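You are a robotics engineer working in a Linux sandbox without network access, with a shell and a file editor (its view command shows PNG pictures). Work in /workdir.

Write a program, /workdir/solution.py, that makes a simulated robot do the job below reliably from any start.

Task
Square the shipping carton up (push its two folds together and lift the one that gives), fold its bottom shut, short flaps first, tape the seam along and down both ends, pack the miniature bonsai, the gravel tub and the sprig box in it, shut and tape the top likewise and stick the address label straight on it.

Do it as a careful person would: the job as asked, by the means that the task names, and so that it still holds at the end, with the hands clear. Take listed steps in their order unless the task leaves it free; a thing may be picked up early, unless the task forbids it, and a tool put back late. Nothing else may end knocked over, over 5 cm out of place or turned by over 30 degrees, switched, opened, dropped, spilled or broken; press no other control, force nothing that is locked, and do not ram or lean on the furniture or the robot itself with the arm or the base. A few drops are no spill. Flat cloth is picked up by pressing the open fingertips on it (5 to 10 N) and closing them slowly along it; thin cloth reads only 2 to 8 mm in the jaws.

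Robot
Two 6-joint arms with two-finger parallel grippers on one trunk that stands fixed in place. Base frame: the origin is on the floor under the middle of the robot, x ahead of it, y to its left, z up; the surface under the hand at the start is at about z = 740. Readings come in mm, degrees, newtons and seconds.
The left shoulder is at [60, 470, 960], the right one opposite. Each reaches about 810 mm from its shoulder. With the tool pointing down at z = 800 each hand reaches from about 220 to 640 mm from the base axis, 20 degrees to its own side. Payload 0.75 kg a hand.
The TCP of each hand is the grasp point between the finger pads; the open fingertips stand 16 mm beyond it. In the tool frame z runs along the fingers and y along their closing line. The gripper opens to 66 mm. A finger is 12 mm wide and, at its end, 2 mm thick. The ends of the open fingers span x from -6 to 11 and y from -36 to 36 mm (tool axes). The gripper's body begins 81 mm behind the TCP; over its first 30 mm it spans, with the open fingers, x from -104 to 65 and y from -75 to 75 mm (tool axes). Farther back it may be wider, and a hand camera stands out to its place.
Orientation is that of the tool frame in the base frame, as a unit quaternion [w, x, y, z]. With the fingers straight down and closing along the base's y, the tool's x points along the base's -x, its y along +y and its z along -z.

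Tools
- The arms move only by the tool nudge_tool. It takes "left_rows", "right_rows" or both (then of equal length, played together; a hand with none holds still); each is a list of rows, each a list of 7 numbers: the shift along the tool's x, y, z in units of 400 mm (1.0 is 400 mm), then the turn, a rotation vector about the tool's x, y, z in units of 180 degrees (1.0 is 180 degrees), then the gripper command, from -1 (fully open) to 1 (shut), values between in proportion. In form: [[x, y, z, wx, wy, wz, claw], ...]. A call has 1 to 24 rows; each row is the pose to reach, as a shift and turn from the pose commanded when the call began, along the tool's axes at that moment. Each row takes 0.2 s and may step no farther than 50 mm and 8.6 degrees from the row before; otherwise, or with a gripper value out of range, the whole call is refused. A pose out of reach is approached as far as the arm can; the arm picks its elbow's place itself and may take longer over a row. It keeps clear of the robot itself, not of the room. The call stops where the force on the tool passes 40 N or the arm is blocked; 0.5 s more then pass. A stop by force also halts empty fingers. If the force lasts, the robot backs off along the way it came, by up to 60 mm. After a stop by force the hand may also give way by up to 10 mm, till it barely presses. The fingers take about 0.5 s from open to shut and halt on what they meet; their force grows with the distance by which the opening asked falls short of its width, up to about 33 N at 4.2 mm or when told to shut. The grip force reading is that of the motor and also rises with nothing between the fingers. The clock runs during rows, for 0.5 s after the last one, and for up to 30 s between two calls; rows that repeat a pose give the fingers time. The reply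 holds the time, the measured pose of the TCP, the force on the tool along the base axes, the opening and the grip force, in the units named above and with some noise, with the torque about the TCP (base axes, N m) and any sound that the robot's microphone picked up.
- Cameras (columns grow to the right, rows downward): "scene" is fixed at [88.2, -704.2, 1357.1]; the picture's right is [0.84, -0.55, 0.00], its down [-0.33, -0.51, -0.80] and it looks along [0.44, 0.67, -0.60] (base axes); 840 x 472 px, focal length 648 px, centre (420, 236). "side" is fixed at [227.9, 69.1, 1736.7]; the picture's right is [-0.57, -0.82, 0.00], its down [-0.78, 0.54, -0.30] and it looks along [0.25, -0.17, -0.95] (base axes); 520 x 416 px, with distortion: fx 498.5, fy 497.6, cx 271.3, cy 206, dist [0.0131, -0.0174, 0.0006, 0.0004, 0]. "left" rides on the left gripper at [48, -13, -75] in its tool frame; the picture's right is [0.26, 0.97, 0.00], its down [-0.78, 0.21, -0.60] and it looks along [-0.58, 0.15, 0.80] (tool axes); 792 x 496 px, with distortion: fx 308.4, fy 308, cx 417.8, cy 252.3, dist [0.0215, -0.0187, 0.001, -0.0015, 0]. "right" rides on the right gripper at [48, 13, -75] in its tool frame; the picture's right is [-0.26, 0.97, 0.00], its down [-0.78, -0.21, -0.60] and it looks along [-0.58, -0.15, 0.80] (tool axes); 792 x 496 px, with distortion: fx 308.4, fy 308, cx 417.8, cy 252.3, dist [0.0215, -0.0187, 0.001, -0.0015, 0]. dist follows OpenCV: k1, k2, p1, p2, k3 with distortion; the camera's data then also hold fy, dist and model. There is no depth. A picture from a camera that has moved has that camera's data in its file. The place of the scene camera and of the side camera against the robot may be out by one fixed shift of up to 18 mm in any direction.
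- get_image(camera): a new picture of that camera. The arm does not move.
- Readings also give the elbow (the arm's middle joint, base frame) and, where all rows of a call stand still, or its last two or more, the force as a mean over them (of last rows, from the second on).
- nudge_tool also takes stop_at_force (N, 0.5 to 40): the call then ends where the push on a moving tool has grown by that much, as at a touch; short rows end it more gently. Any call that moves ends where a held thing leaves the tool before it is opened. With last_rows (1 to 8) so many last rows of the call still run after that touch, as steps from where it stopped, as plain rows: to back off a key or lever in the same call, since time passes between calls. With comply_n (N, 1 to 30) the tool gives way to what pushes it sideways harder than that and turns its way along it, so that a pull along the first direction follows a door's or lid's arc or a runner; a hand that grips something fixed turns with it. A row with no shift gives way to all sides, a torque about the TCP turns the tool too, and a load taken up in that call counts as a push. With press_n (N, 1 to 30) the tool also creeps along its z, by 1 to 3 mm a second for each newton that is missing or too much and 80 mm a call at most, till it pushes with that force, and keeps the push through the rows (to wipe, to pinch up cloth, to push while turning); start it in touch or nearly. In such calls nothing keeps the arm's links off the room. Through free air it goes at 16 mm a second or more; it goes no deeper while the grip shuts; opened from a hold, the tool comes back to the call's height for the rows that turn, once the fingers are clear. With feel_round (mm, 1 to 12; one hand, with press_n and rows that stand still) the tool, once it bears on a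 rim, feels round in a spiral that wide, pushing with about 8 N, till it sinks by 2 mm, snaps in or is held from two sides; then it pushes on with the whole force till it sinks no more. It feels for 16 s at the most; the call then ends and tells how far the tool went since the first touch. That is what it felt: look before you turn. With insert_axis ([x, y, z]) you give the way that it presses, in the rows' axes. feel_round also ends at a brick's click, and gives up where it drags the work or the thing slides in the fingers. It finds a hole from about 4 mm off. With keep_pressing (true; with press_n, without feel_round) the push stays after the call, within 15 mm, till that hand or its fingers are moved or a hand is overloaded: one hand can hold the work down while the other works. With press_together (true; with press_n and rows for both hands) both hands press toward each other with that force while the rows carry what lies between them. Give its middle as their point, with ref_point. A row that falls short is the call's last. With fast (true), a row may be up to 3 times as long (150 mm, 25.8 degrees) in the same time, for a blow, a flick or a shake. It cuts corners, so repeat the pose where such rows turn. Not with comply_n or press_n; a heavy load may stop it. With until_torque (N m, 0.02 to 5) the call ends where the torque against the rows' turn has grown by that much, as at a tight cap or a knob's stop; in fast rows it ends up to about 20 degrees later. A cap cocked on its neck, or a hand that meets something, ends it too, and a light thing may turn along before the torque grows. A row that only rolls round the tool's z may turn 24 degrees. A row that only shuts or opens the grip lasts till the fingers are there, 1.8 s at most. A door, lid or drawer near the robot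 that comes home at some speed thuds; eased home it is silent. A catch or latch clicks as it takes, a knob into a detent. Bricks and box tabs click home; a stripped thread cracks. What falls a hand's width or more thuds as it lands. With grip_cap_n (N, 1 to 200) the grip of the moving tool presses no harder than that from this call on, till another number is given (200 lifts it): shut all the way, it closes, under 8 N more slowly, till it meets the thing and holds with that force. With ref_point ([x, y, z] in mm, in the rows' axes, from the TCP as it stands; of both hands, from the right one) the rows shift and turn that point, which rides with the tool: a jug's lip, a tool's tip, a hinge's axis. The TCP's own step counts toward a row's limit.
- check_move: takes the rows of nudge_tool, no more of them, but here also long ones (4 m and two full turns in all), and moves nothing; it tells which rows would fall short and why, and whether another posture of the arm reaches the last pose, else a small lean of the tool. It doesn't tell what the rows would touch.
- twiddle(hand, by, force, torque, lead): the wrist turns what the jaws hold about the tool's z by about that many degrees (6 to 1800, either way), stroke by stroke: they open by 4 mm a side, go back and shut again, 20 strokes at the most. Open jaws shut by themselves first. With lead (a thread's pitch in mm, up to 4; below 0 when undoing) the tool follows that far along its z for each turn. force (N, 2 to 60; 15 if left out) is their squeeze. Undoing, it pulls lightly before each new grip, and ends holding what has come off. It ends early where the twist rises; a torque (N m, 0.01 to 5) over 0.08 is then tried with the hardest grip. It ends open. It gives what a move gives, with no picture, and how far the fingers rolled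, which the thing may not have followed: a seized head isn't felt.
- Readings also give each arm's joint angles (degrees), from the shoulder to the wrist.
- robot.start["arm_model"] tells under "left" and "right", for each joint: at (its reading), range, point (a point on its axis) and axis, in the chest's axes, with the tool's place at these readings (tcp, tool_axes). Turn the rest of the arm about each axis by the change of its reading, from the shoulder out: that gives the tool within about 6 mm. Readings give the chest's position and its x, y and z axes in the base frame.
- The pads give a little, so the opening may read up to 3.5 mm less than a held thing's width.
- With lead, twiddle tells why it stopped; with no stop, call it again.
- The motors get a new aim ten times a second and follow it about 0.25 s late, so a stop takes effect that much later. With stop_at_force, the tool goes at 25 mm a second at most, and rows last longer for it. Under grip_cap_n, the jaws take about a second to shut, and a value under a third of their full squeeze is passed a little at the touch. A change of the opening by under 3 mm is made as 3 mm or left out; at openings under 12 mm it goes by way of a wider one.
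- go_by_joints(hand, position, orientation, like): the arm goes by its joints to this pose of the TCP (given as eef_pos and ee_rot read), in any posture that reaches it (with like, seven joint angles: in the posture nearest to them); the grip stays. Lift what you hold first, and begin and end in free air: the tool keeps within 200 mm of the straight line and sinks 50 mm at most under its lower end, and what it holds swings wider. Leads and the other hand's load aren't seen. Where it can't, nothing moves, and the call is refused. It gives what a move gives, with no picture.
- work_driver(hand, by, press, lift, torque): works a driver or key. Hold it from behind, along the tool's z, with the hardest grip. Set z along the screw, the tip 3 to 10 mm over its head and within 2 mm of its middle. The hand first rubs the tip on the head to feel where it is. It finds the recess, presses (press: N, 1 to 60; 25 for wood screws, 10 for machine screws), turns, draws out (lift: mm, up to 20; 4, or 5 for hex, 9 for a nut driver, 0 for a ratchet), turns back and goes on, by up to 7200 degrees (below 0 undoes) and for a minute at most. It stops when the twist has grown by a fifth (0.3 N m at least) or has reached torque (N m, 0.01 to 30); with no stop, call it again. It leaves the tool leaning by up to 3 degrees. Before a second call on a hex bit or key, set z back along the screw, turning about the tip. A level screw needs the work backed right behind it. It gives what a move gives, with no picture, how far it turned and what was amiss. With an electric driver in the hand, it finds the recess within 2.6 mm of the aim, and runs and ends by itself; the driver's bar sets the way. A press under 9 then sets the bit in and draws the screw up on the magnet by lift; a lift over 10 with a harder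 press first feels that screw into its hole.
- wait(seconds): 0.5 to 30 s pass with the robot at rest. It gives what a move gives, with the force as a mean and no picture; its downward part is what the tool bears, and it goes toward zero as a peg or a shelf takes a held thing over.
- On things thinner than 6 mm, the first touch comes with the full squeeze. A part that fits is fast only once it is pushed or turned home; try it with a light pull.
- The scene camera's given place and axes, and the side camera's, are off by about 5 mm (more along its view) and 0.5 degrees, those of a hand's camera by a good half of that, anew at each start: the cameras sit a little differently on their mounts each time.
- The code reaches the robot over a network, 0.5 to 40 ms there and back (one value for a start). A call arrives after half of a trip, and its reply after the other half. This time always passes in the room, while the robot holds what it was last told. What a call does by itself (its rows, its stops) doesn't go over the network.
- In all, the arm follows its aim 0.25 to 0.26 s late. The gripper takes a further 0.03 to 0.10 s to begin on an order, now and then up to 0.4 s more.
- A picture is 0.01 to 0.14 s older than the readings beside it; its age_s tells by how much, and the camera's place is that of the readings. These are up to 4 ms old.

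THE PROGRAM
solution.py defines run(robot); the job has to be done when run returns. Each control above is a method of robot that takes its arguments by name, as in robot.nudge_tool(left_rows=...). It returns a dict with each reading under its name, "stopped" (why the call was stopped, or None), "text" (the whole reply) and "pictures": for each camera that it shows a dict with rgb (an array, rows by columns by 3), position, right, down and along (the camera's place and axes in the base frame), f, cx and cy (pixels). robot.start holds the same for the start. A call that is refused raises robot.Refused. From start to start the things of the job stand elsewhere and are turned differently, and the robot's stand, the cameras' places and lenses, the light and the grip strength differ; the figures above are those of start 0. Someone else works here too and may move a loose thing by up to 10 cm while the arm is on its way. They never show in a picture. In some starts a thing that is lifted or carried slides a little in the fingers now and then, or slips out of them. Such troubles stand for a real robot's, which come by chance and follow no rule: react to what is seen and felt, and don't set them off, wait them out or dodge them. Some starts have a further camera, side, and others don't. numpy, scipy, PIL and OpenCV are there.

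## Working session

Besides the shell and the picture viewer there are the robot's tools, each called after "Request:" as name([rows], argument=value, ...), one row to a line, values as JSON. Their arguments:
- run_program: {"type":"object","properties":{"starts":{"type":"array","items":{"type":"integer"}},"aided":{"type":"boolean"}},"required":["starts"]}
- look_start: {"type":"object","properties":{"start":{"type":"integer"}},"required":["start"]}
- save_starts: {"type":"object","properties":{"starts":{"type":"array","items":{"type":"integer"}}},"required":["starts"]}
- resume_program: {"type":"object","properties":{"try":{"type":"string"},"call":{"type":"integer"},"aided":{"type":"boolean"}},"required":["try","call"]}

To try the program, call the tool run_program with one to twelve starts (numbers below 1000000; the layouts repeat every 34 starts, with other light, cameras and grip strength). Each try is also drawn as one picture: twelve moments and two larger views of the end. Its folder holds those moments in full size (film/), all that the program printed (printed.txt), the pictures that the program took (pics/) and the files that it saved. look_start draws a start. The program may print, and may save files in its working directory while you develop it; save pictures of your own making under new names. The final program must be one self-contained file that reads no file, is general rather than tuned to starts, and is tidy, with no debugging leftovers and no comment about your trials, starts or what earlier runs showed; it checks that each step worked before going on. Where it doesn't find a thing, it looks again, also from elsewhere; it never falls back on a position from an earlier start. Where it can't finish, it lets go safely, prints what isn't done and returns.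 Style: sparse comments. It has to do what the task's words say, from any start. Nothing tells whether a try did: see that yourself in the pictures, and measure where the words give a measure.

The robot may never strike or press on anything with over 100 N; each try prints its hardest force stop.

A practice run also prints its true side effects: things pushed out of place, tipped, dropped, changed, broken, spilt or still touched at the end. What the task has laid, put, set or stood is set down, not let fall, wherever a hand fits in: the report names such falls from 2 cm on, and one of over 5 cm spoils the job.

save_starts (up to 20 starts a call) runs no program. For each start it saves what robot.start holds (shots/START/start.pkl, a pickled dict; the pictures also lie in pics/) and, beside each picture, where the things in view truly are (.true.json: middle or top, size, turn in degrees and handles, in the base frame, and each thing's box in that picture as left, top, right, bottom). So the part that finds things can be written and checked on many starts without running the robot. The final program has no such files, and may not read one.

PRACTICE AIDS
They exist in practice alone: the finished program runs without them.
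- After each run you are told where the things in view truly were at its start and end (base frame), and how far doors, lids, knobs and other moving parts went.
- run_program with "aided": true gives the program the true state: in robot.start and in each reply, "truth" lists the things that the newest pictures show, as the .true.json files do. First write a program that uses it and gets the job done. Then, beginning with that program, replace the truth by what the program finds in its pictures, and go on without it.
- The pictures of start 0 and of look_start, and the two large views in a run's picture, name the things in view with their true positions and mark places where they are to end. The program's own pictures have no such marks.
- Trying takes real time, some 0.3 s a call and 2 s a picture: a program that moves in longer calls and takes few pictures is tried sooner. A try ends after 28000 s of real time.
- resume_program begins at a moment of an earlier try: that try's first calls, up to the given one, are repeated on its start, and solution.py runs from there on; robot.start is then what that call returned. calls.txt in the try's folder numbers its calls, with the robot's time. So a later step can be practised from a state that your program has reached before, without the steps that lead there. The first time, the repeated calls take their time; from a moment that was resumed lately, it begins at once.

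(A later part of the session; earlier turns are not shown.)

```bash
cd /workdir && cp -r src bak/src_0450 && ./out 123 'Trouble|^[a-z_]+:[0-9]|review|Not done|right gun' 150 | awk '!s[$0]++' | head -100
```

```text
# runs/123_start110
Trouble in the step "tape the bottom": the tape gun does not sit in the hand
tape:1483 take_gun:1185 see_grip:1179
401 review <407,-179,-48.9 s87.8 90,90,54,53> 90 |T 402,-180 y-49 t90 kb53 fb53 ft1 lb88 lw88 rb88
Trouble in the step "tape the bottom": the tape did not take
tape:1483 lay_tape:1305
616 review <421,-176,-38.2 s87.1 95,95,88,90> 88 |T 415,-175 y-38 t90 kb90 fb90 ft1 lb90 lw87 rb90
Trouble in the step "tape the bottom": stopped in row 8 (right hand): the held thing left the tool; the commanded pose is now the measured one
tape:1483 lay_tape:1302 travel:294 play:207 check:217
705 review <388,-192,-45.7 s86.9 95,95,89,89> 94 |T 384,-192 y-46 t90 kb90 fb90 ft2 lb90 lw87 rb90
713 right gun overturned gun 600,-495,115 510,-569,10.1
742 right gun overturned gun 503,-551,9.1 503,-551,9.1
Trouble in the step "pack the items": stopped in row 5 (left hand): the held thing left the tool; the commanded pose is now the measured one
pack_all:1414 pack:1404 move:224 play:207 check:217
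1063 review <375,39,-90.5 s92.7B 0.5,-0.7,-19.6,-20> 96 |T 446,42 y-91 t90 kt-20 ft-20 lw87
# runs/123_start111
# runs/123_start112
# runs/123_start113
Trouble in the step "stand it up": a flap was missed
stand_up:1128 pinch:950
229 review <517,-37,-111.0 s33.7L 0,0,0,0> 93 |T 516,-35 y-111 t0 kb2
# runs/123_start114
Trouble in the step "tape the top": stopped in row 13 (right hand): the held thing left the tool; the commanded pose is now the measured one
851 review <378,-176,-48.7 s90.3B 90,90,52,51> 84 |T 382,-166 y-48 t90 kt52 ft53 lt87 lw90 rt87
859 right gun tape gun 610,-514,137 456,-552,137
# runs/123_start115
# runs/123_start116
# runs/123_start118
# runs/123_start129
# runs/123_start132
# runs/123_start134
# runs/123_start142
```

```bash
cd /workdir && ./out 123_start110 '.' 150 | head -150
```

```text
# runs/123_start110
== 0 find the things #0
52 share 97 <426,-168,-90.5 s2.0L 0,0,0,0> |T 420,-168 y-91 t0 lw2
60 leaflet=847,-161,-101 tape gun=614,-569,9.9 label=536,197,-62 sprig box=427,232,-81 gravel tub=316,-4.8,0 bonsai=502,27,0 0,306
== 1 make room for the carton #60
63 take sprig box 428,230,-81 |T 422,232,757 y98 t0 180,20,24,24
66 opening 49
72 parked sprig box 430,310,-72 20
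76 take bonsai 501,28,0 |T 497,26,783 y-38 t0 320,-20,28,0
79 opening 52
85 parked bonsai 530,360,32 105
89 take gravel tub 317,-4.2,0 |T 311,-4,771 y-116 t0 300,0,45,0
94 opening 50
100 parked gravel tub 350,320,34 20
== 2 open the carton #100
100 station <385,15,-85.0 s48.0 0,0,0,0> 14.7 31,10,10,10,10,10,10,10,10
100 station <510,-125,-90.0 s2.0L 0,0,0,0> 65 10,8.1,8.1,10,10
104 track 3 <427,-168,-90.3 s1.9L 0,0,0,0> 98 1.4 |T 420,-168 y-91 t0 lw2
104 shove right 90,84,0 False,80,0 <511,-169,-90.3 s1.9L 0,0,0,0>
110 track 3 <492,-151,-82.4 s2.2L 0,0,0,0> 99 1.3 |T 488,-152 y-83 t0 lw2
112 track 4 <494,-153,-82.6 s2.1L 0,0,0,0> 99 0.8 |T 488,-152 y-83 t0 lw2
112 station <510,-125,-90.0 s2.1L 0,0,0,0> 65 10,8.1,8.1,10,10
116 track 3 <493,-152,-82.3 s2.0L 0,0,0,0> 99 0.7 |T 488,-152 y-83 t0 
116 shove right 180,26,0 False,80,0 <490,-126,-82.3 s2.0L 0,0,0,0>
122 track 3 <489,-128,-82.0 s1.9L 0,0,0,0> 99 0.7 |T 483,-127 y-82 t0 
122 station <489,-128,-82.0 s1.9L 0,0,0,0> 47 2.7,10,9.5,10,10
128 track 3 <490,-128,-82.4 s2.1L 0,0,0,0> 96 0.5 |T 483,-127 y-82 t0 lw2
134 floor left=-0.5 right=-1.4 l:0.2,-0.4,6.6 r:0.5,-0.2,5.6
139 in l:-3.3,0.2,-0.6
140 pin 3.8
141 pin 3.6
143 slide -2 0.6,3.5,0.3
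145 slide 0 -3.5,10.4,-0.1
146 under r:-0.1,-2.5,0.9
148 lifted l:-0.1,-3.5,6.9 r:0.9,-6.8,-2.9 |T 490,-119 y-84 t1 kb-2 fb-2 lw19 rb3
157 track 3 <496,-110,-84.4 s5.7L 0,0,0,0> 98 0.6 |T 489,-111 y-84 t0 kb-1 lw6 rb1
168 track 3 <495,-111,-84.6 s6.1L 0,0,0,0> 96 0.6 |T 489,-111 y-84 t0 kb-1 lw6
176 7 l:4.4,3.6,2.3 r:0.4,0.9,0.7 |T 491,-109 y-84 t0 kb-1 lw6
178 10 l:5.1,2.8,2.5 r:-0.9,-0.8,-1.7 |T 490,-110 y-84 t0 kb-1 lw8
180 15 l:5.2,2.7,2 r:0.2,-1.6,-0.6 |T 490,-110 y-84 t0 kb-1 lw13
182 25 l:5.6,2.7,2 r:2.1,-2.4,0.9 |T 491,-110 y-84 t0 kb-1 lw23
184 45 l:4.7,2.2,2.1 r:2.1,-2.8,4 |T 492,-110 y-84 t0 kb-1 lw44 rb1
186 70 l:5.1,2.5,2.1 r:4.7,-1.9,8.8 |T 494,-110 y-84 t0 kb-1 lw69 rb1
188 98 l:5.9,3.2,2.7 r:4.1,-3.9,7.4 |T 495,-112 y-84 t1 kb-1 lw98
194 track 3 <499,-108,-84.5 s48.1L 0,0,0,0> 95 0.7 |T 494,-109 y-85 t0 lw48 rb1
== 3 stand it up #194
194 station <385,15,-85.0 s48.0 0,0,0,0> 14.7 31,10,10,10,10,10,10,10,10
203 track 3 <501,-107,-84.5 s47.7L 0,0,0,0> 97 0.7 |T 494,-109 y-85 t0 kb-1 lw48 rb1
209 pinch 2.5
216 track 3 <384,9,-85.2 s52.6 0,0,0,0> 98 0.9 |T 380,9 y-85 t90 ft1 lw52 rb1
== 4 square it #216
216 station <385,15,-85.0 s48.0 0,0,0,0> 14.7 31,10,10,10,10,10,10,10,10
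221 track 3 <385,9,-85.3 s52.5 0,0,0,0> 92 0.8 |T 380,9 y-85 t90 lw52 rb1
228 pinch 2.5,2.3
230 sheared l:2.5,-1.8,0.4 r:-5.2,4.4,2.7 |T 378,15.5 y-84 t90 lw134
239 track 3 <386,14,-85.4 s89.1 0,0,0,0> 95 1 |T 381,14 y-85 t90 lw89
== 5 fold the bottom flaps #239
244 track 3 <387,15,-85.0 s87.8 0,0,0,0> 87 0.9 |T 381,14 y-85 t90 lw89
252 edge l:3.9,0.7,5.1 r:2.4,0.3,4.4 |T 383,14 y-85 t90 lb60 lw89 rb58
256 track 3 <388,16,-84.5 s87.1 32,27,0,0> 86 1.1 |T 382,14 y-85 t90 lb28 lw89 rb27
261 track 3 <389,14,-84.8 s88.4 32,27,0,0> 89 0.6 |T 382,14 y-85 t90 ft1 lb28 lw89 rb27
267 over l:-4.1,-6.6,2 r:-2.3,3.9,-0.7 |T 381,13 y-85 t90 fb-2 ft3 lb140 lw89 rb141
273 track 3 <387,11,-85.6 s89.2 87,94,0,0> 85 0.5 |T 382,12.5 y-85 t90 fb-2 ft2 lb85 lw88 rb97
281 track 3 <386,11,-85.3 s88.6 87,94,0,0> 91 0.6 |T 382,12.5 y-85 t90 fb-2 ft2 lb85 lw88 rb96
288 pinch 2.5
292 creased l:4.3,1.2,1.6 r:-0.1,-3.4,-5.2 |T 384,13.5 y-85 t90 kb68 fb-1 lb89 lw89 rb95
299 track 3 <387,13,-86.0 s87.9 87,94,0,41> 89 0.6 |T 382,12.5 y-86 t90 kb39 kt1 fb-1 ft1 lb85 lw89 rb93
304 track 3 <387,11,-85.7 s89.7 87,85,0,41> 86 1.2 |T 382,12.5 y-86 t90 kb39 kt1 fb-1 ft1 lb85 lw89 rb87
304 station <405,-180,-50.0 s90.0 87,85,0,41> 11.1 10,6.2,10,10,4.6,10
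309 track 3 <387,13,-85.6 s89.7 87,85,0,41> 91 0.9 |T 382,12.5 y-86 t90 kb39 kt1 fb-1 ft1 lb85 lw89 rb87
316 pinch 2.3
323 creased l:-0.4,-1.8,-0.1 r:-2.5,-1,-1.5 |T 400,-180 y-49 t90 kb39 kt1 fb70 ft1 lb89 lw89 rb88
330 track 3 <408,-179,-48.4 s88.6 87,85,40,41> 90 0.4 |T 402,-180 y-49 t90 kb39 kt1 fb40 lb88 lw89 rb87
== 6 tape the bottom #330
341 track 3 <407,-178,-48.4 s88.9 87,85,40,41> 89 0.6 |T 402,-180 y-49 t90 kb39 kt1 fb40 lb88 lw89 rb87
346 hold 57 0.8 l:1.1,-0.6,3.9
348 hold 53 1.6 l:0.6,-0.6,3.8
350 hold 50 2.7 l:-0.6,-0.8,4.8
352 hold 47 3.7 l:0,-1.2,4.5
354 hold 41 4 l:1.3,0.5,1.7
356 hold 31 4.3 l:0.2,-0.4,1.4
357 hold 18 4.3 l:-0.1,-0.7,-0.3
358 hold 5.7 4.2 l:1.6,0.1,-0.5
359 hold 3.1 6.3 l:0.3,-1.4,10.2
364 track 3 <407,-178,-48.3 s88.4 90,90,90,90> 88 0.6 |T 401,-180 y-49 t90 kb90 kt1 fb90 ft3 lb90 lw88 rb90
367 gun 612,-569,10.1 50,0 |T 607,-568,769 y10 t0
376 opening 22
Trouble in the step "tape the bottom": the tape gun does not sit in the hand
tape:1483 take_gun:1185 see_grip:1179
401 review <407,-179,-48.9 s87.8 90,90,54,53> 90 |T 402,-180 y-49 t90 kb53 fb53 ft1 lb88 lw88 rb88
412 track 3 <407,-179,-48.9 s87.9 90,90,54,53> 88 0.9 |T 402,-180 y-49 t90 kb53 fb53 ft1 lb88 lw88 rb88
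417 hold 53 0 l:0.9,0.3,0
419 hold 47 0.2 l:-0.1,-0.3,0.7
421 hold 43 0.9 l:0.9,0.7,3.6
423 hold 36 2.1 l:0.6,-0.3,5.5
424 hold 25 2.4 l:0.6,0,1.4
425 hold 14.6 2.7 l:0.6,-0.5,1.3
426 hold 4.6 3.1 l:0,-0.8,2.2
431 track 3 <408,-177,-47.6 s87.4 90,90,90,90> 92 1 |T 402,-179 y-48 t90 kb90 kt1 fb90 ft1 lb90 lw87
435 gun 576,-605,7.4 50,0 |T 570,-604,769 y7 t0
443 opening 22
445 grip -41,-16.9,1,49,0.1,-0.1
449 142,12,141,0,0 rol 150,-4,86 grip -39,-16,2.6,50,0.1,-0.1 trim 0,0,0 rips 0 
453 142,12,141,0,0 rol 142,0.1,12 grip -40,-15.7,3.2,50,0.1,0.1 trim 0,0,0 rips 0 
459 126,12,141,-8,0 rol 125,-1.2,14 grip -40,-15,2.4,50,-0.1,-3.6 trim 0,1.3,0.9 rips 1 
467 126,44,131,-8,0 rol 127,3.3,38 grip -41,-13.5,1,48,-0.1,-7.3 trim 0,5.1,2.6 rips 3 
480 99,78,124,0,0 rol 100,1,78 grip -41,-15.5,1.4,48,-0.1,-2.2 trim -0.7,-1,1.9 rips 3 
483 99,69,124,0,-2 rol 99,-1.6,66 grip -42,-15.4,2.1,49,-0.2,-1.1 trim -0.6,-0.4,0 rips 3 
485 99,69,124,0,-4 rol 99,0.2,66 grip -41,-16,2,48,0,0.1 trim -0.1,-0.2,0 rips 4 
489 88,69,121,0,-8 rol 89,1.3,65 grip -41,-16.6,2.5,48,0,2.1 trim 0,-0.7,0 rips 4 
518 -10,69,91,0,-8 rol -21,0.1,66 grip -41,-17.7,2.6,48,0,2.6 trim 2.9,3.9,0 rips 11 
532 -70,69,67,0,-8 rol -68,2.2,65 grip -41,-16.9,0.9,47,0,-1 trim -3.5,0,0 rips 13 
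538 -91,69,58,0,-8 rol -90,1.2,66 grip -40,-17.1,0.7,46,0,-2.5 trim -4.5,0.6,0 rips 14 
556 -134,44,33,0,0 rol -133,1.4,45 grip -41,-17.5,0.8,46,0,-0.4 trim 3.6,6.3,7.6 rips 15 
559 -126,44,33,2,0 rol -122,-1.9,46 grip -43,-17.6,3.7,47,-0.1,-0.8 trim 0,6.6,8 rips 15 
561 -126,44,33,4,0 rol -119,-2.4,45 grip -43,-18,4,47,0,-0.5 trim 0,7.7,8 rips 15 
563 -126,44,33,6,0 rol -119,-1.9,46 grip -43,-18,4.1,47,-0.1,-0.1 trim 0,8,8 rips 15 
565 -126,44,33,8,0 rol -111,-0.2,47 grip -44,-18.4,4.2,46,-0.1,0.3 trim 0,8,7.6 rips 15 
576 -134,38,33,0,0 rol -148,0.5,24 grip -44,-18.5,2.3,46,0,1.1 trim 4.5,5.6,7.8 rips 15 
579 -126,38,33,2,0 rol -118,-2.5,44 grip -46,-18.5,4,46,0,0 trim 0,7.1,7.9 rips 15 
581 -126,38,33,4,0 rol -111,-1.7,42 grip -46,-18.1,4.1,46,0,-0.1 trim 0,7.4,7.5 rips 15 
Trouble in the step "tape the bottom": the tape did not take
tape:1483 lay_tape:1305
602 gun back 11,-0.3,-0.2 |T 618,-569,769 y10 t0
616 review <421,-176,-38.2 s87.1 95,95,88,90> 88 |T 415,-175 y-38 t90 kb90 fb90 ft1 lb90 lw87 rb90
616 station <405,-180,-50.0 s90.0 90,90,90,90> 11.1 10,6.2,10,10,10,4.6,10
621 track 3 <421,-173,-38.2 s87.3 90,90,90,90> 96 0.5 |T 415,-175 y-38 t90 kb90 kt-1 fb90 ft1 lb90 lw87
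627 0 l:-1.8,-1.4,3.4 r:-2.3,0.3,-1 |T 413,-174 y-37 t90 kb90 kt-1 fb90 ft1 lb90 lw87
629 3 l:-2.6,-3.1,3 r:-1.2,-0.1,-1.1 |T 410,-177 y-40 t90 kb90 fb90 ft1 lb90 lw87
631 6 l:-2.9,-2.9,2.9 r:-1.2,0.4,-1.1 |T 405,-178 y-42 t90 kb90 fb90 ft1 lb90 lw87
633 8 l:-2.8,-3.3,3.2 r:-0.7,0.1,-1 |T 402,-180 y-44 t90 kb90 fb90 ft1 lb90 lw87
635 10 l:-3.4,-3.2,2.7 r:-0.7,0.4,-0.8 |T 400,-180 y-46 t90 kb90 fb90 ft1 lb90 lw87
637 12 l:-4.5,-3.2,2.9 r:-0.8,0.3,-0.6 |T 396,-182 y-48 t90 kb90 fb90 ft1 lb90 lw87
642 track 3 <401,-180,-48.9 s87.6 90,90,90,90> 96 0.5 |T 395,-181 y-49 t90 kb90 fb90 lb90 lw87 rb90
647 track 3 <400,-180,-49.0 s87.3 90,90,90,90> 93 0.7 |T 395,-181 y-49 t90 kb90 fb90 ft1 lb90 lw87 rb90
652 hold 56 0.6 l:-0.1,1.2,2.9
654 hold 48 0.5 l:-0.3,0.2,-0.7
656 hold 41 0.5 l:-0.5,1.1,0.1
658 hold 29 0.6 l:-0.8,1.2,0.6
659 hold 16.7 0.5 l:-1.2,1.6,-0.4
660 hold 4.7 0.6 l:-2,-0.2,0.3
665 track 3 <398,-181,-48.4 s88.0 90,90,90,90> 89 0.6 |T 392,-183 y-49 t90 kb90 fb90 lb90 lw87 rb90
669 gun 624,-569,9.8 50,0 |T 618,-569,769 y10 t0
677 opening 22
679 grip -40,-17,-0.2,50,0.1,0.1
Trouble in the step "tape the bottom": stopped in row 8 (right hand): the held thing left the tool; the commanded pose is now the measured one
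tape:1483 lay_tape:1302 travel:294 play:207 check:217
705 review <388,-192,-45.7 s86.9 95,95,89,89> 94 |T 384,-192 y-46 t90 kb90 fb90 ft2 lb90 lw87 rb90
710 not found tape gun 446,-256,36 -7.1 445,-256,36 40 1.9,1.6,2.6 |T 599,-493,767 y115 t176
713 right gun overturned gun 600,-495,115 510,-569,10.1
```

```bash
cd /workdir; ./out 123_start110 '.' 150 | sed -n '150,260p'; ls runs/123_start110 runs/123_start110/film
```

```text
713 right gun overturned gun 600,-495,115 510,-569,10.1
720 opening 22
728 not found tape gun 380,-479,-108 -31 383,-465,-107 9.2 0.4,0.5,0.3 |T 500,-565,767 y10 t176
742 right gun overturned gun 503,-551,9.1 503,-551,9.1
749 opening 22
773 track 3 <387,-191,-45.3 s87.6 90,90,90,90> 82 1 |T 384,-192 y-46 t90 kb90 fb90 ft2 lb90 lw87
777 hold 56 0.7 l:1.2,-0.3,3.1
779 hold 49 0.6 l:-0.5,-0.7,-0.3
781 hold 40 0.1 l:0.6,-0.8,-2.2
783 hold 27 0.2 l:1.1,-1.4,0.3
784 hold 17.7 0.7 l:0,-1.8,2.4
785 hold 4.9 0.5 l:0.3,-2.2,-0.8
790 track 3 <387,-191,-44.2 s87.5 90,90,90,90> 89 0.9 |T 380,-194 y-45 t90 kb90 fb90 ft4 lb90 lw87
794 gun 488,-526,8.6 50,0 |T 484,-525,769 y9 t0
800 opening 22
802 grip -41,-16.7,1.8,49,0,-0.7
806 142,12,141,0,0 rol 150,-2.8,87 grip -40,-16,3.2,49,0.2,-0.6 trim 0,0,0 rips 0 
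811 142,12,141,0,0 rol 139,-1.2,11.1 grip -44,-15.4,3.7,50,-0.1,-0.4 trim 0,0,0 rips 0 
817 126,12,141,-8,0 rol 123,-3.7,17.8 grip -44,-14.6,4.2,50,-0.1,-3.2 trim 0,1.8,-0.2 rips 1 
825 126,44,131,-8,0 rol 124,2.7,37 grip -45,-13,3.4,50,-0.2,-7.5 trim 0,4.1,-0.4 rips 3 
838 99,78,124,0,0 rol 100,-1,77 grip -45,-15.5,3.5,50,-0.1,-2.1 trim -0.7,0.8,1.5 rips 3 
841 99,69,124,0,-2 rol 101,1.2,65 grip -45,-15.6,3.3,49,0,-1.3 trim -0.7,0.9,0 rips 3 
843 99,69,124,0,-4 rol 100,1.8,66 grip -45,-16,3.3,49,0.1,-0.2 trim -0.8,0.4,0 rips 3 
845 99,69,124,0,-6 rol 100,0.7,66 grip -45,-15.9,4.1,49,0,0.5 trim -0.6,0.1,0 rips 4 
849 88,69,121,0,-8 rol 88,0.4,66 grip -45,-16.3,4.6,49,0,1.6 trim -1.3,-0.3,0 rips 5 
876 -10,69,91,0,-8 rol -23,1.9,65 grip -45,-16.8,2.8,48,0.2,1.9 trim 2.5,4.7,0 rips 11 
890 -70,69,67,0,-8 rol -72,5.1,65 grip -44,-17.2,2.6,46,0.1,-0.5 trim -2.8,3.5,0 rips 13 
896 -91,69,58,0,-8 rol -89,1.8,65 grip -45,-16.6,1.7,45,0,-1.9 trim -4.3,3,0 rips 14 
914 -134,44,33,0,0 rol -131,1.4,49 grip -46,-17.6,1.7,45,0,-0.2 trim 2.1,5.5,6.4 rips 15 
917 -126,44,33,2,0 rol -120,-1.5,47 grip -47,-17.9,4.6,46,0,-0.5 trim 0,5.9,6.6 rips 15 
919 -126,44,33,4,0 rol -119,-2.5,45 grip -47,-17.9,5.2,46,0,0.2 trim 0,7.2,6.8 rips 15 
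921 -126,44,33,6,0 rol -119,-2.1,45 grip -48,-18.5,5.4,46,0,1.3 trim 0,8,6.8 rips 16 
926 -126,32,32,8,0 rol -118,-7.2,29 grip -47,-19.1,5.6,47,0,4.4 trim 0,8,4.3 rips 17 
932 -126,12,32,8,0 rol -122,-10.1,4.2 grip -47,-19.3,4.3,49,0,7.4 trim 0,8,2.6 rips 18 
940 -126,12,56,7,0 rol -127,-1.4,13.3 grip -45,-18.9,3.8,48,0,8.7 trim 0,8,5.9 rips 18 snap
948 track 3 <390,-191,-41.1 s87.4 90,90,89,89> 98 1.1 |T 384,-190 y-41 t90 kb90 fb90 ft1 lb90 lw88
== 7 put the tape gun back #948
958 gun back 13.3,1.1,-0.1 |T 621,-567,769 y10 t0
== 8 turn the carton over #958
958 station <375,40,-90.0 s90.0B 0,0,-20,-20> 4.2 4.1,7.2,5.3,10,10,5.9,10,10,10,10,10
958 station <385,5,-95.0 s90.0B 0,0,0,0> 11.9 4.6,10,10,7.6
971 track 3 <390,-191,-41.4 s87.4 90,90,90,90> 96 0.5 |T 384,-190 y-41 t90 kb90 fb90 lb90 lw88 rb90
974 0 l:-0.5,-0.8,4.9 r:-2.3,2.9,-0.1 |T 383,-191 y-41 t90 kb90 fb90 ft1 lb90 lw88 rb90
976 3 l:-1,-2.4,2.7 r:-1.3,2.3,-2.3 |T 384,-192 y-41 t90 kb90 fb90 ft1 lb90 lw88 rb90
978 12 l:0,-2.3,2.5 r:-2,2.4,-0.8 |T 388,-131 y-48 t131 kb90 fb90 ft1 lb90 lw88 rb90
980 21 l:2.5,-1.8,2.8 r:-2.3,0.9,-1 |T 396,-68 y-80 t140 kb90 fb90 ft1 lb90 lw87 rb90
982 30 l:3.6,-2.1,4.1 r:-1.8,0.8,0.5 |T 386,-11 y-97 t105 ft1 lw87
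984 39 l:4.9,-1,6 r:-1.5,1.5,5.1 |T 380,6.5 y-97 t90 ft1 lw87
989 track 3 <384,7,-96.0 s92.7B 0,0,0,0> 94 0.4 |T 378,7 y-96 t90 ft1 lw87
== 9 spread the top flaps #989
989 station <375,40,-90.0 s90.0B 0,0,-20,-20> 4.2 4.1,7.2,5.3,10,10,5.9,10,10,10,10,10
1008 track 3 <383,9,-95.7 s92.5B 0,0,0,0> 82 1.4 |T 378,7 y-96 t90 ft1 lw87
1017 pinch 2.3,2.5
1021 splayed l:0.8,0.6,0.3 r:-1.3,-1.8,-1.5 |T 370,38 y-90 t90 kt-45 ft-45 lw87
1033 track 3 <375,40,-90.4 s92.9B 0,0,-20,-20> 92 1.1 |T 370,40 y-91 t90 kt-20 ft-20 lw87
== 10 pack the items #1033
1036 take sprig box 430,314,-72 |T 425,313,757 y107 t0 0,0,36,20
1040 opening 49
Trouble in the step "pack the items": stopped in row 5 (left hand): the held thing left the tool; the commanded pose is now the measured one
pack_all:1414 pack:1404 move:224 play:207 check:217
1063 review <375,39,-90.5 s92.7B 0.5,-0.7,-19.6,-20> 96 |T 446,42 y-91 t90 kt-20 ft-20 lw87
1071 found sprig box 437,299,-70 62 435,299,-72 99 0.5,0.6,0.4 |T 429,299,757 y108 t0
1071 not found sprig box on its side 427,354,-80 -10.9 425,346,-85 15.1 0.6,0.6,0.7 |T 429,299,757 y108 t0
1075 take sprig box 434,300,-73 |T 429,299,757 y108 t0 0,0,36,20
1079 opening 49
1084 track 3 <375,39,-90.4 s92.4B 0.5,-0.7,-19.6,-20> 95 0.9 |T 370,40 y-91 t90 kt-20 ft-20 lw87
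1088 in l:0.6,-0.3,-0.6 r:-2.1,0.8,-2.4 |T 370,91,888 y89 t0
1094 low l:-0.6,-2,0.1 r:-2.2,0.7,-2.3 |T 369,89,781 y89 t0
1097 l:-1.3,0.9,-2.3
1101 out l:-0.9,-1.2,-4 r:-2.2,0.6,-2.2 |uvz -60,-1.1,-32 y0 t0
1106 take gravel tub 349,320,0 |T 344,321,771 y-81 t0 340,21,58,0
1110 opening 51
1116 track 3 <374,39,-90.5 s92.8B 0.5,-0.7,-19.6,-20> 96 0.7 |T 369,40 y-91 t90 kt-20 ft-20 lw87
1123 in l:0.3,-0.5,-0.5 r:-2.3,0.4,-2 |T 369,-29,902 y28 t0
1126 low l:0,0.3,0 r:-2.3,0.4,-2 |T 368,-28,794 y28 t0
1129 l:-1.7,0.5,-0.8
1133 out l:0.3,0.2,-2.7 r:-2.3,0.3,-2 |uvz 80,-0.6,-19 y29 t0
1137 take bonsai 533,363,0 |T 527,362,783 y-6 t0 340,2,34,0
1143 opening 52
1150 track 3 <374,39,-90.5 s92.5B 0.5,-0.7,-19.6,-20> 85 1.2 |T 369,40 y-91 t90 kt-20 ft-20 lw87
1156 in l:0.2,-0.5,-0.8 r:-2.3,0.2,-2 |T 369,21,913 y104 t0
1160 low l:0.1,0,0.3 r:-2.3,0.2,-2 |T 369,21,803 y104 t0
1163 l:0.4,-1.3,1.9
1167 out l:-0.9,1.3,-6.8 r:-2.3,0.2,-2 |uvz 14.5,-0.7,-8 y15 t5
== 11 fold the top flaps #1168
1175 track 3 <374,41,-90.6 s90.9B 0.5,-0.7,-19.6,-20> 88 0.9 |T 369,40 y-91 t90 kt-20 ft-20 lw87
1184 edge l:3.7,-0.5,6.1 r:-1.2,1.9,4.1 |T 369,40 y-91 t90 kt-20 ft-20 lt59 lw87 rt59
1188 track 3 <374,40,-90.8 s91.3B 32,27,-19.6,-20> 92 0.8 |T 369,40 y-91 t90 kt-20 ft-20 lt27 lw87 rt27
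1194 track 3 <373,40,-90.8 s93.3B 32,27,-19.6,-20> 94 0.8 |T 369,40 y-91 t90 kt-20 ft-20 lt27 lw87 rt27
1203 over l:-1.3,-4.7,3.6 r:0.1,1.3,2.4 |T 369,40 y-91 t90 kt-20 ft-20 lt141 lw87 rt100
1209 track 3 <374,40,-90.9 s92.4B 86,94,-19.6,-20> 95 0.7 |T 369,40 y-91 t90 kt-20 ft-20 lt90 rt91
1217 track 3 <374,40,-90.6 s92.2B 86,94,-19.6,-20> 92 0.9 |T 369,40 y-91 t90 kt-20 ft-20 lt85 lw87 rt89
1226 pinch 2.3
1230 creased l:1.3,0.8,-0.3 r:0.8,-0.6,1.2 |T 368,40 y-90 t90 kt-20 ft71 lt90 lw88 rt88
1237 track 3 <373,41,-90.2 s91.5B 86,94,-19.6,40> 93 1.2 |T 368,40 y-90 t90 kt-20 ft40 lt88 lw88 rt85
1245 track 4 <373,40,-90.2 s90.9B 86,94,-19.6,40> 95 0.5 |T 368,40 y-90 t90 kt-20 ft40 lt88 rt84
1250 track 3 <373,40,-90.0 s91.8B 86,85,-19.6,40> 95 0.7 |T 368,40 y-90 t90 kt-20 ft39 lt88 lw88 rt84
1250 station <390,-180,-50.0 s90.0B 86,85,-19.6,40> 8.1 5.4,6.2,10,10,10,10
1261 track 3 <374,40,-89.9 s92.5B 86,85,-19.6,40> 94 1 |T 368,40 y-90 t90 kt-20 ft39 lt88 lw88 rt84
1267 pinch 2.5
1276 creased l:-0.1,-0.6,0.5 r:-2.6,0.4,-1.8 |T 384,-180 y-49 t90 kt70 ft37 lt91 lw90 rt88
1283 track 3 <390,-179,-48.7 s90.6B 86,85,39,40> 91 0.4 |T 386,-180 y-49 t90 kt39 ft37 lt86 lw90 rt86
== 12 tape the top #1283
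1293 track 3 <390,-179,-48.5 s90.4B 86,85,39,40> 93 0.6 |T 386,-180 y-49 t90 kt39 ft37 lt86 lw90 rt86
1297 hold 58 1.2 l:0.6,0.5,5.5
1299 hold 55 2.3 l:-0.4,-0.1,4.9
1301 hold 53 3.5 l:-1.6,-1.1,5.7
1303 hold 51 4.7 l:-1.9,-1,5.4
1305 hold 47 5.4 l:-0.7,-0.2,3.2
1307 hold 41 5.7 l:1.3,1.2,1.3
1309 hold 28 5.5 l:-2.2,-0.2,-0.6
runs/123_start110:
calls.txt
film
film.png
log.pkl
out.txt
pics
printed.txt
solution.py
state.pkl

runs/123_start110/film:
00_0s.png
01_368s.png
02_827s.png
03_1106s.png
04_1264s.png
05_1382s.png
06_1462s.png
07_1514s.png
08_1609s.png
09_1747s.png
10_1843s.png
11_1854s.png
```

View /workdir/runs/123_start110/film.png

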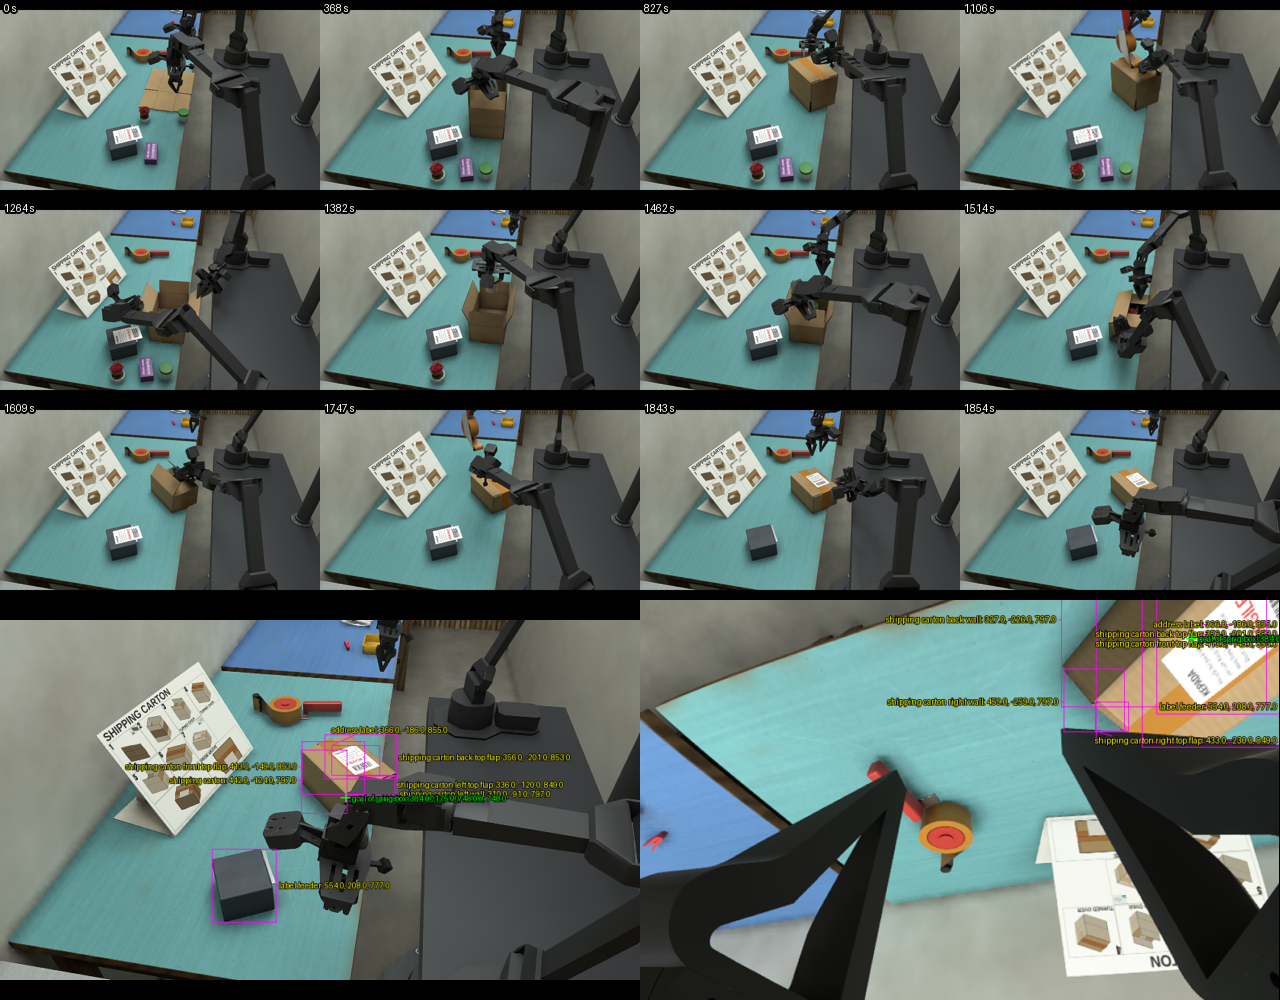

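```bash
cd /workdir && cat runs/123_start110/out.txt | head -60 | cut -c1-400; sed -n '/^def lay_tape/,/^def [a-z_]*(/p' src/i_tape.py | head -150
```

```text
== 0 find the things #0
52 share 97 <426,-168,-90.5 s2.0L 0,0,0,0> |T 420,-168 y-91 t0 lw2
60 leaflet=847,-161,-101 tape gun=614,-569,9.9 label=536,197,-62 sprig box=427,232,-81 gravel tub=316,-4.8,0 bonsai=502,27,0 0,306
== 1 make room for the carton #60
63 take sprig box 428,230,-81 |T 422,232,757 y98 t0 180,20,24,24
66 opening 49
72 parked sprig box 430,310,-72 20
76 take bonsai 501,28,0 |T 497,26,783 y-38 t0 320,-20,28,0
79 opening 52
85 parked bonsai 530,360,32 105
89 take gravel tub 317,-4.2,0 |T 311,-4,771 y-116 t0 300,0,45,0
94 opening 50
100 parked gravel tub 350,320,34 20
== 2 open the carton #100
100 station <385,15,-85.0 s48.0 0,0,0,0> 14.7 31,10,10,10,10,10,10,10,10
100 station <510,-125,-90.0 s2.0L 0,0,0,0> 65 10,8.1,8.1,10,10
104 track 3 <427,-168,-90.3 s1.9L 0,0,0,0> 98 1.4 |T 420,-168 y-91 t0 lw2
104 shove right 90,84,0 False,80,0 <511,-169,-90.3 s1.9L 0,0,0,0>
110 track 3 <492,-151,-82.4 s2.2L 0,0,0,0> 99 1.3 |T 488,-152 y-83 t0 lw2
112 track 4 <494,-153,-82.6 s2.1L 0,0,0,0> 99 0.8 |T 488,-152 y-83 t0 lw2
112 station <510,-125,-90.0 s2.1L 0,0,0,0> 65 10,8.1,8.1,10,10
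116 track 3 <493,-152,-82.3 s2.0L 0,0,0,0> 99 0.7 |T 488,-152 y-83 t0 
116 shove right 180,26,0 False,80,0 <490,-126,-82.3 s2.0L 0,0,0,0>
122 track 3 <489,-128,-82.0 s1.9L 0,0,0,0> 99 0.7 |T 483,-127 y-82 t0 
122 station <489,-128,-82.0 s1.9L 0,0,0,0> 47 2.7,10,9.5,10,10
128 track 3 <490,-128,-82.4 s2.1L 0,0,0,0> 96 0.5 |T 483,-127 y-82 t0 lw2
134 floor left=-0.5 right=-1.4 l:0.2,-0.4,6.6 r:0.5,-0.2,5.6
139 in l:-3.3,0.2,-0.6
140 pin 3.8
141 pin 3.6
143 slide -2 0.6,3.5,0.3
145 slide 0 -3.5,10.4,-0.1
146 under r:-0.1,-2.5,0.9
148 lifted l:-0.1,-3.5,6.9 r:0.9,-6.8,-2.9 |T 490,-119 y-84 t1 kb-2 fb-2 lw19 rb3
157 track 3 <496,-110,-84.4 s5.7L 0,0,0,0> 98 0.6 |T 489,-111 y-84 t0 kb-1 lw6 rb1
168 track 3 <495,-111,-84.6 s6.1L 0,0,0,0> 96 0.6 |T 489,-111 y-84 t0 kb-1 lw6
176 7 l:4.4,3.6,2.3 r:0.4,0.9,0.7 |T 491,-109 y-84 t0 kb-1 lw6
178 10 l:5.1,2.8,2.5 r:-0.9,-0.8,-1.7 |T 490,-110 y-84 t0 kb-1 lw8
180 15 l:5.2,2.7,2 r:0.2,-1.6,-0.6 |T 490,-110 y-84 t0 kb-1 lw13
182 25 l:5.6,2.7,2 r:2.1,-2.4,0.9 |T 491,-110 y-84 t0 kb-1 lw23
184 45 l:4.7,2.2,2.1 r:2.1,-2.8,4 |T 492,-110 y-84 t0 kb-1 lw44 rb1
186 70 l:5.1,2.5,2.1 r:4.7,-1.9,8.8 |T 494,-110 y-84 t0 kb-1 lw69 rb1
188 98 l:5.9,3.2,2.7 r:4.1,-3.9,7.4 |T 495,-112 y-84 t1 kb-1 lw98
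194 track 3 <499,-108,-84.5 s48.1L 0,0,0,0> 95 0.7 |T 494,-109 y-85 t0 lw48 rb1
== 3 stand it up #194
194 station <385,15,-85.0 s48.0 0,0,0,0> 14.7 31,10,10,10,10,10,10,10,10
203 track 3 <501,-107,-84.5 s47.7L 0,0,0,0> 97 0.7 |T 494,-109 y-85 t0 kb-1 lw48 rb1
209 pinch 2.5
216 track 3 <384,9,-85.2 s52.6 0,0,0,0> 98 0.9 |T 380,9 y-85 t90 ft1 lw52 rb1
== 4 square it #216
216 station <385,15,-85.0 s48.0 0,0,0,0> 14.7 31,10,10,10,10,10,10,10,10
221 track 3 <385,9,-85.3 s52.5 0,0,0,0> 92 0.8 |T 380,9 y-85 t90 lw52 rb1
228 pinch 2.5,2.3
230 sheared l:2.5,-1.8,0.4 r:-5.2,4.4,2.7 |T 378,15.5 y-84 t90 lw134
239 track 3 <386,14,-85.4 s89.1 0,0,0,0> 95 1 |T 381,14 y-85 t90 lw89
== 5 fold the bottom flaps #239
244 track 3 <387,15,-85.0 s87.8 0,0,0,0> 87 0.9 |T 381,14 y-85 t90 lw89
252 edge l:3.9,0.7,5.1 r:2.4,0.3,4.4 |T 383,14 y-85 t90 lb60 lw89 rb58
256 track 3 <388,16,-84.5 s87.1 32,27,0,0> 86 1.1 |T 382,14 y-85 t90 lb28 lw89 rb27
261 track 3 <389,14,-84.8 s88.4 32,27,0,0> 89 0.6 |T 382,14 y-85 t90 ft1 lb28 lw89 rb27
def lay_tape(rig):
    """One strip: up the right end, along the seam and down the left end."""
    carton,left,right=rig.carton,rig['left'],rig['right']; stroke=Stroke(rig,(142,12,141,0,0))
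    rig.travel('right',gun_pose(carton,rig.gun,150,92,118),None,stroke_path(carton,rig.gun)); right.exert(UP*3); stroke.look()
    rig.move('right',*gun_pose(carton,rig.gun,142,12,141),step=20); rig.settle('right',most=3)
    try:
        if not(tape_first_end(rig,stroke) and tape_seam(rig,stroke) and tape_last_end(rig,stroke)): raise Trouble('the tape did not take')
    finally:
        u,_,swing=stroke.key[:3]
        if right.held:
            right.exert(UP*3)
            for key in((u+8*np.sign(u),ON_TOP+50,max(swing,60)),(150,ON_TOP+110,110)): rig.play({'right':right.toward(*gun_pose(carton,rig.gun,*key))})
        rig.withdraw(left=UP*70-left.aim[1][:,2]*30); left.hold(None)
    if track(rig,('left',),('front','back')).front<80: raise Trouble('the tape does not hold the flaps')
```

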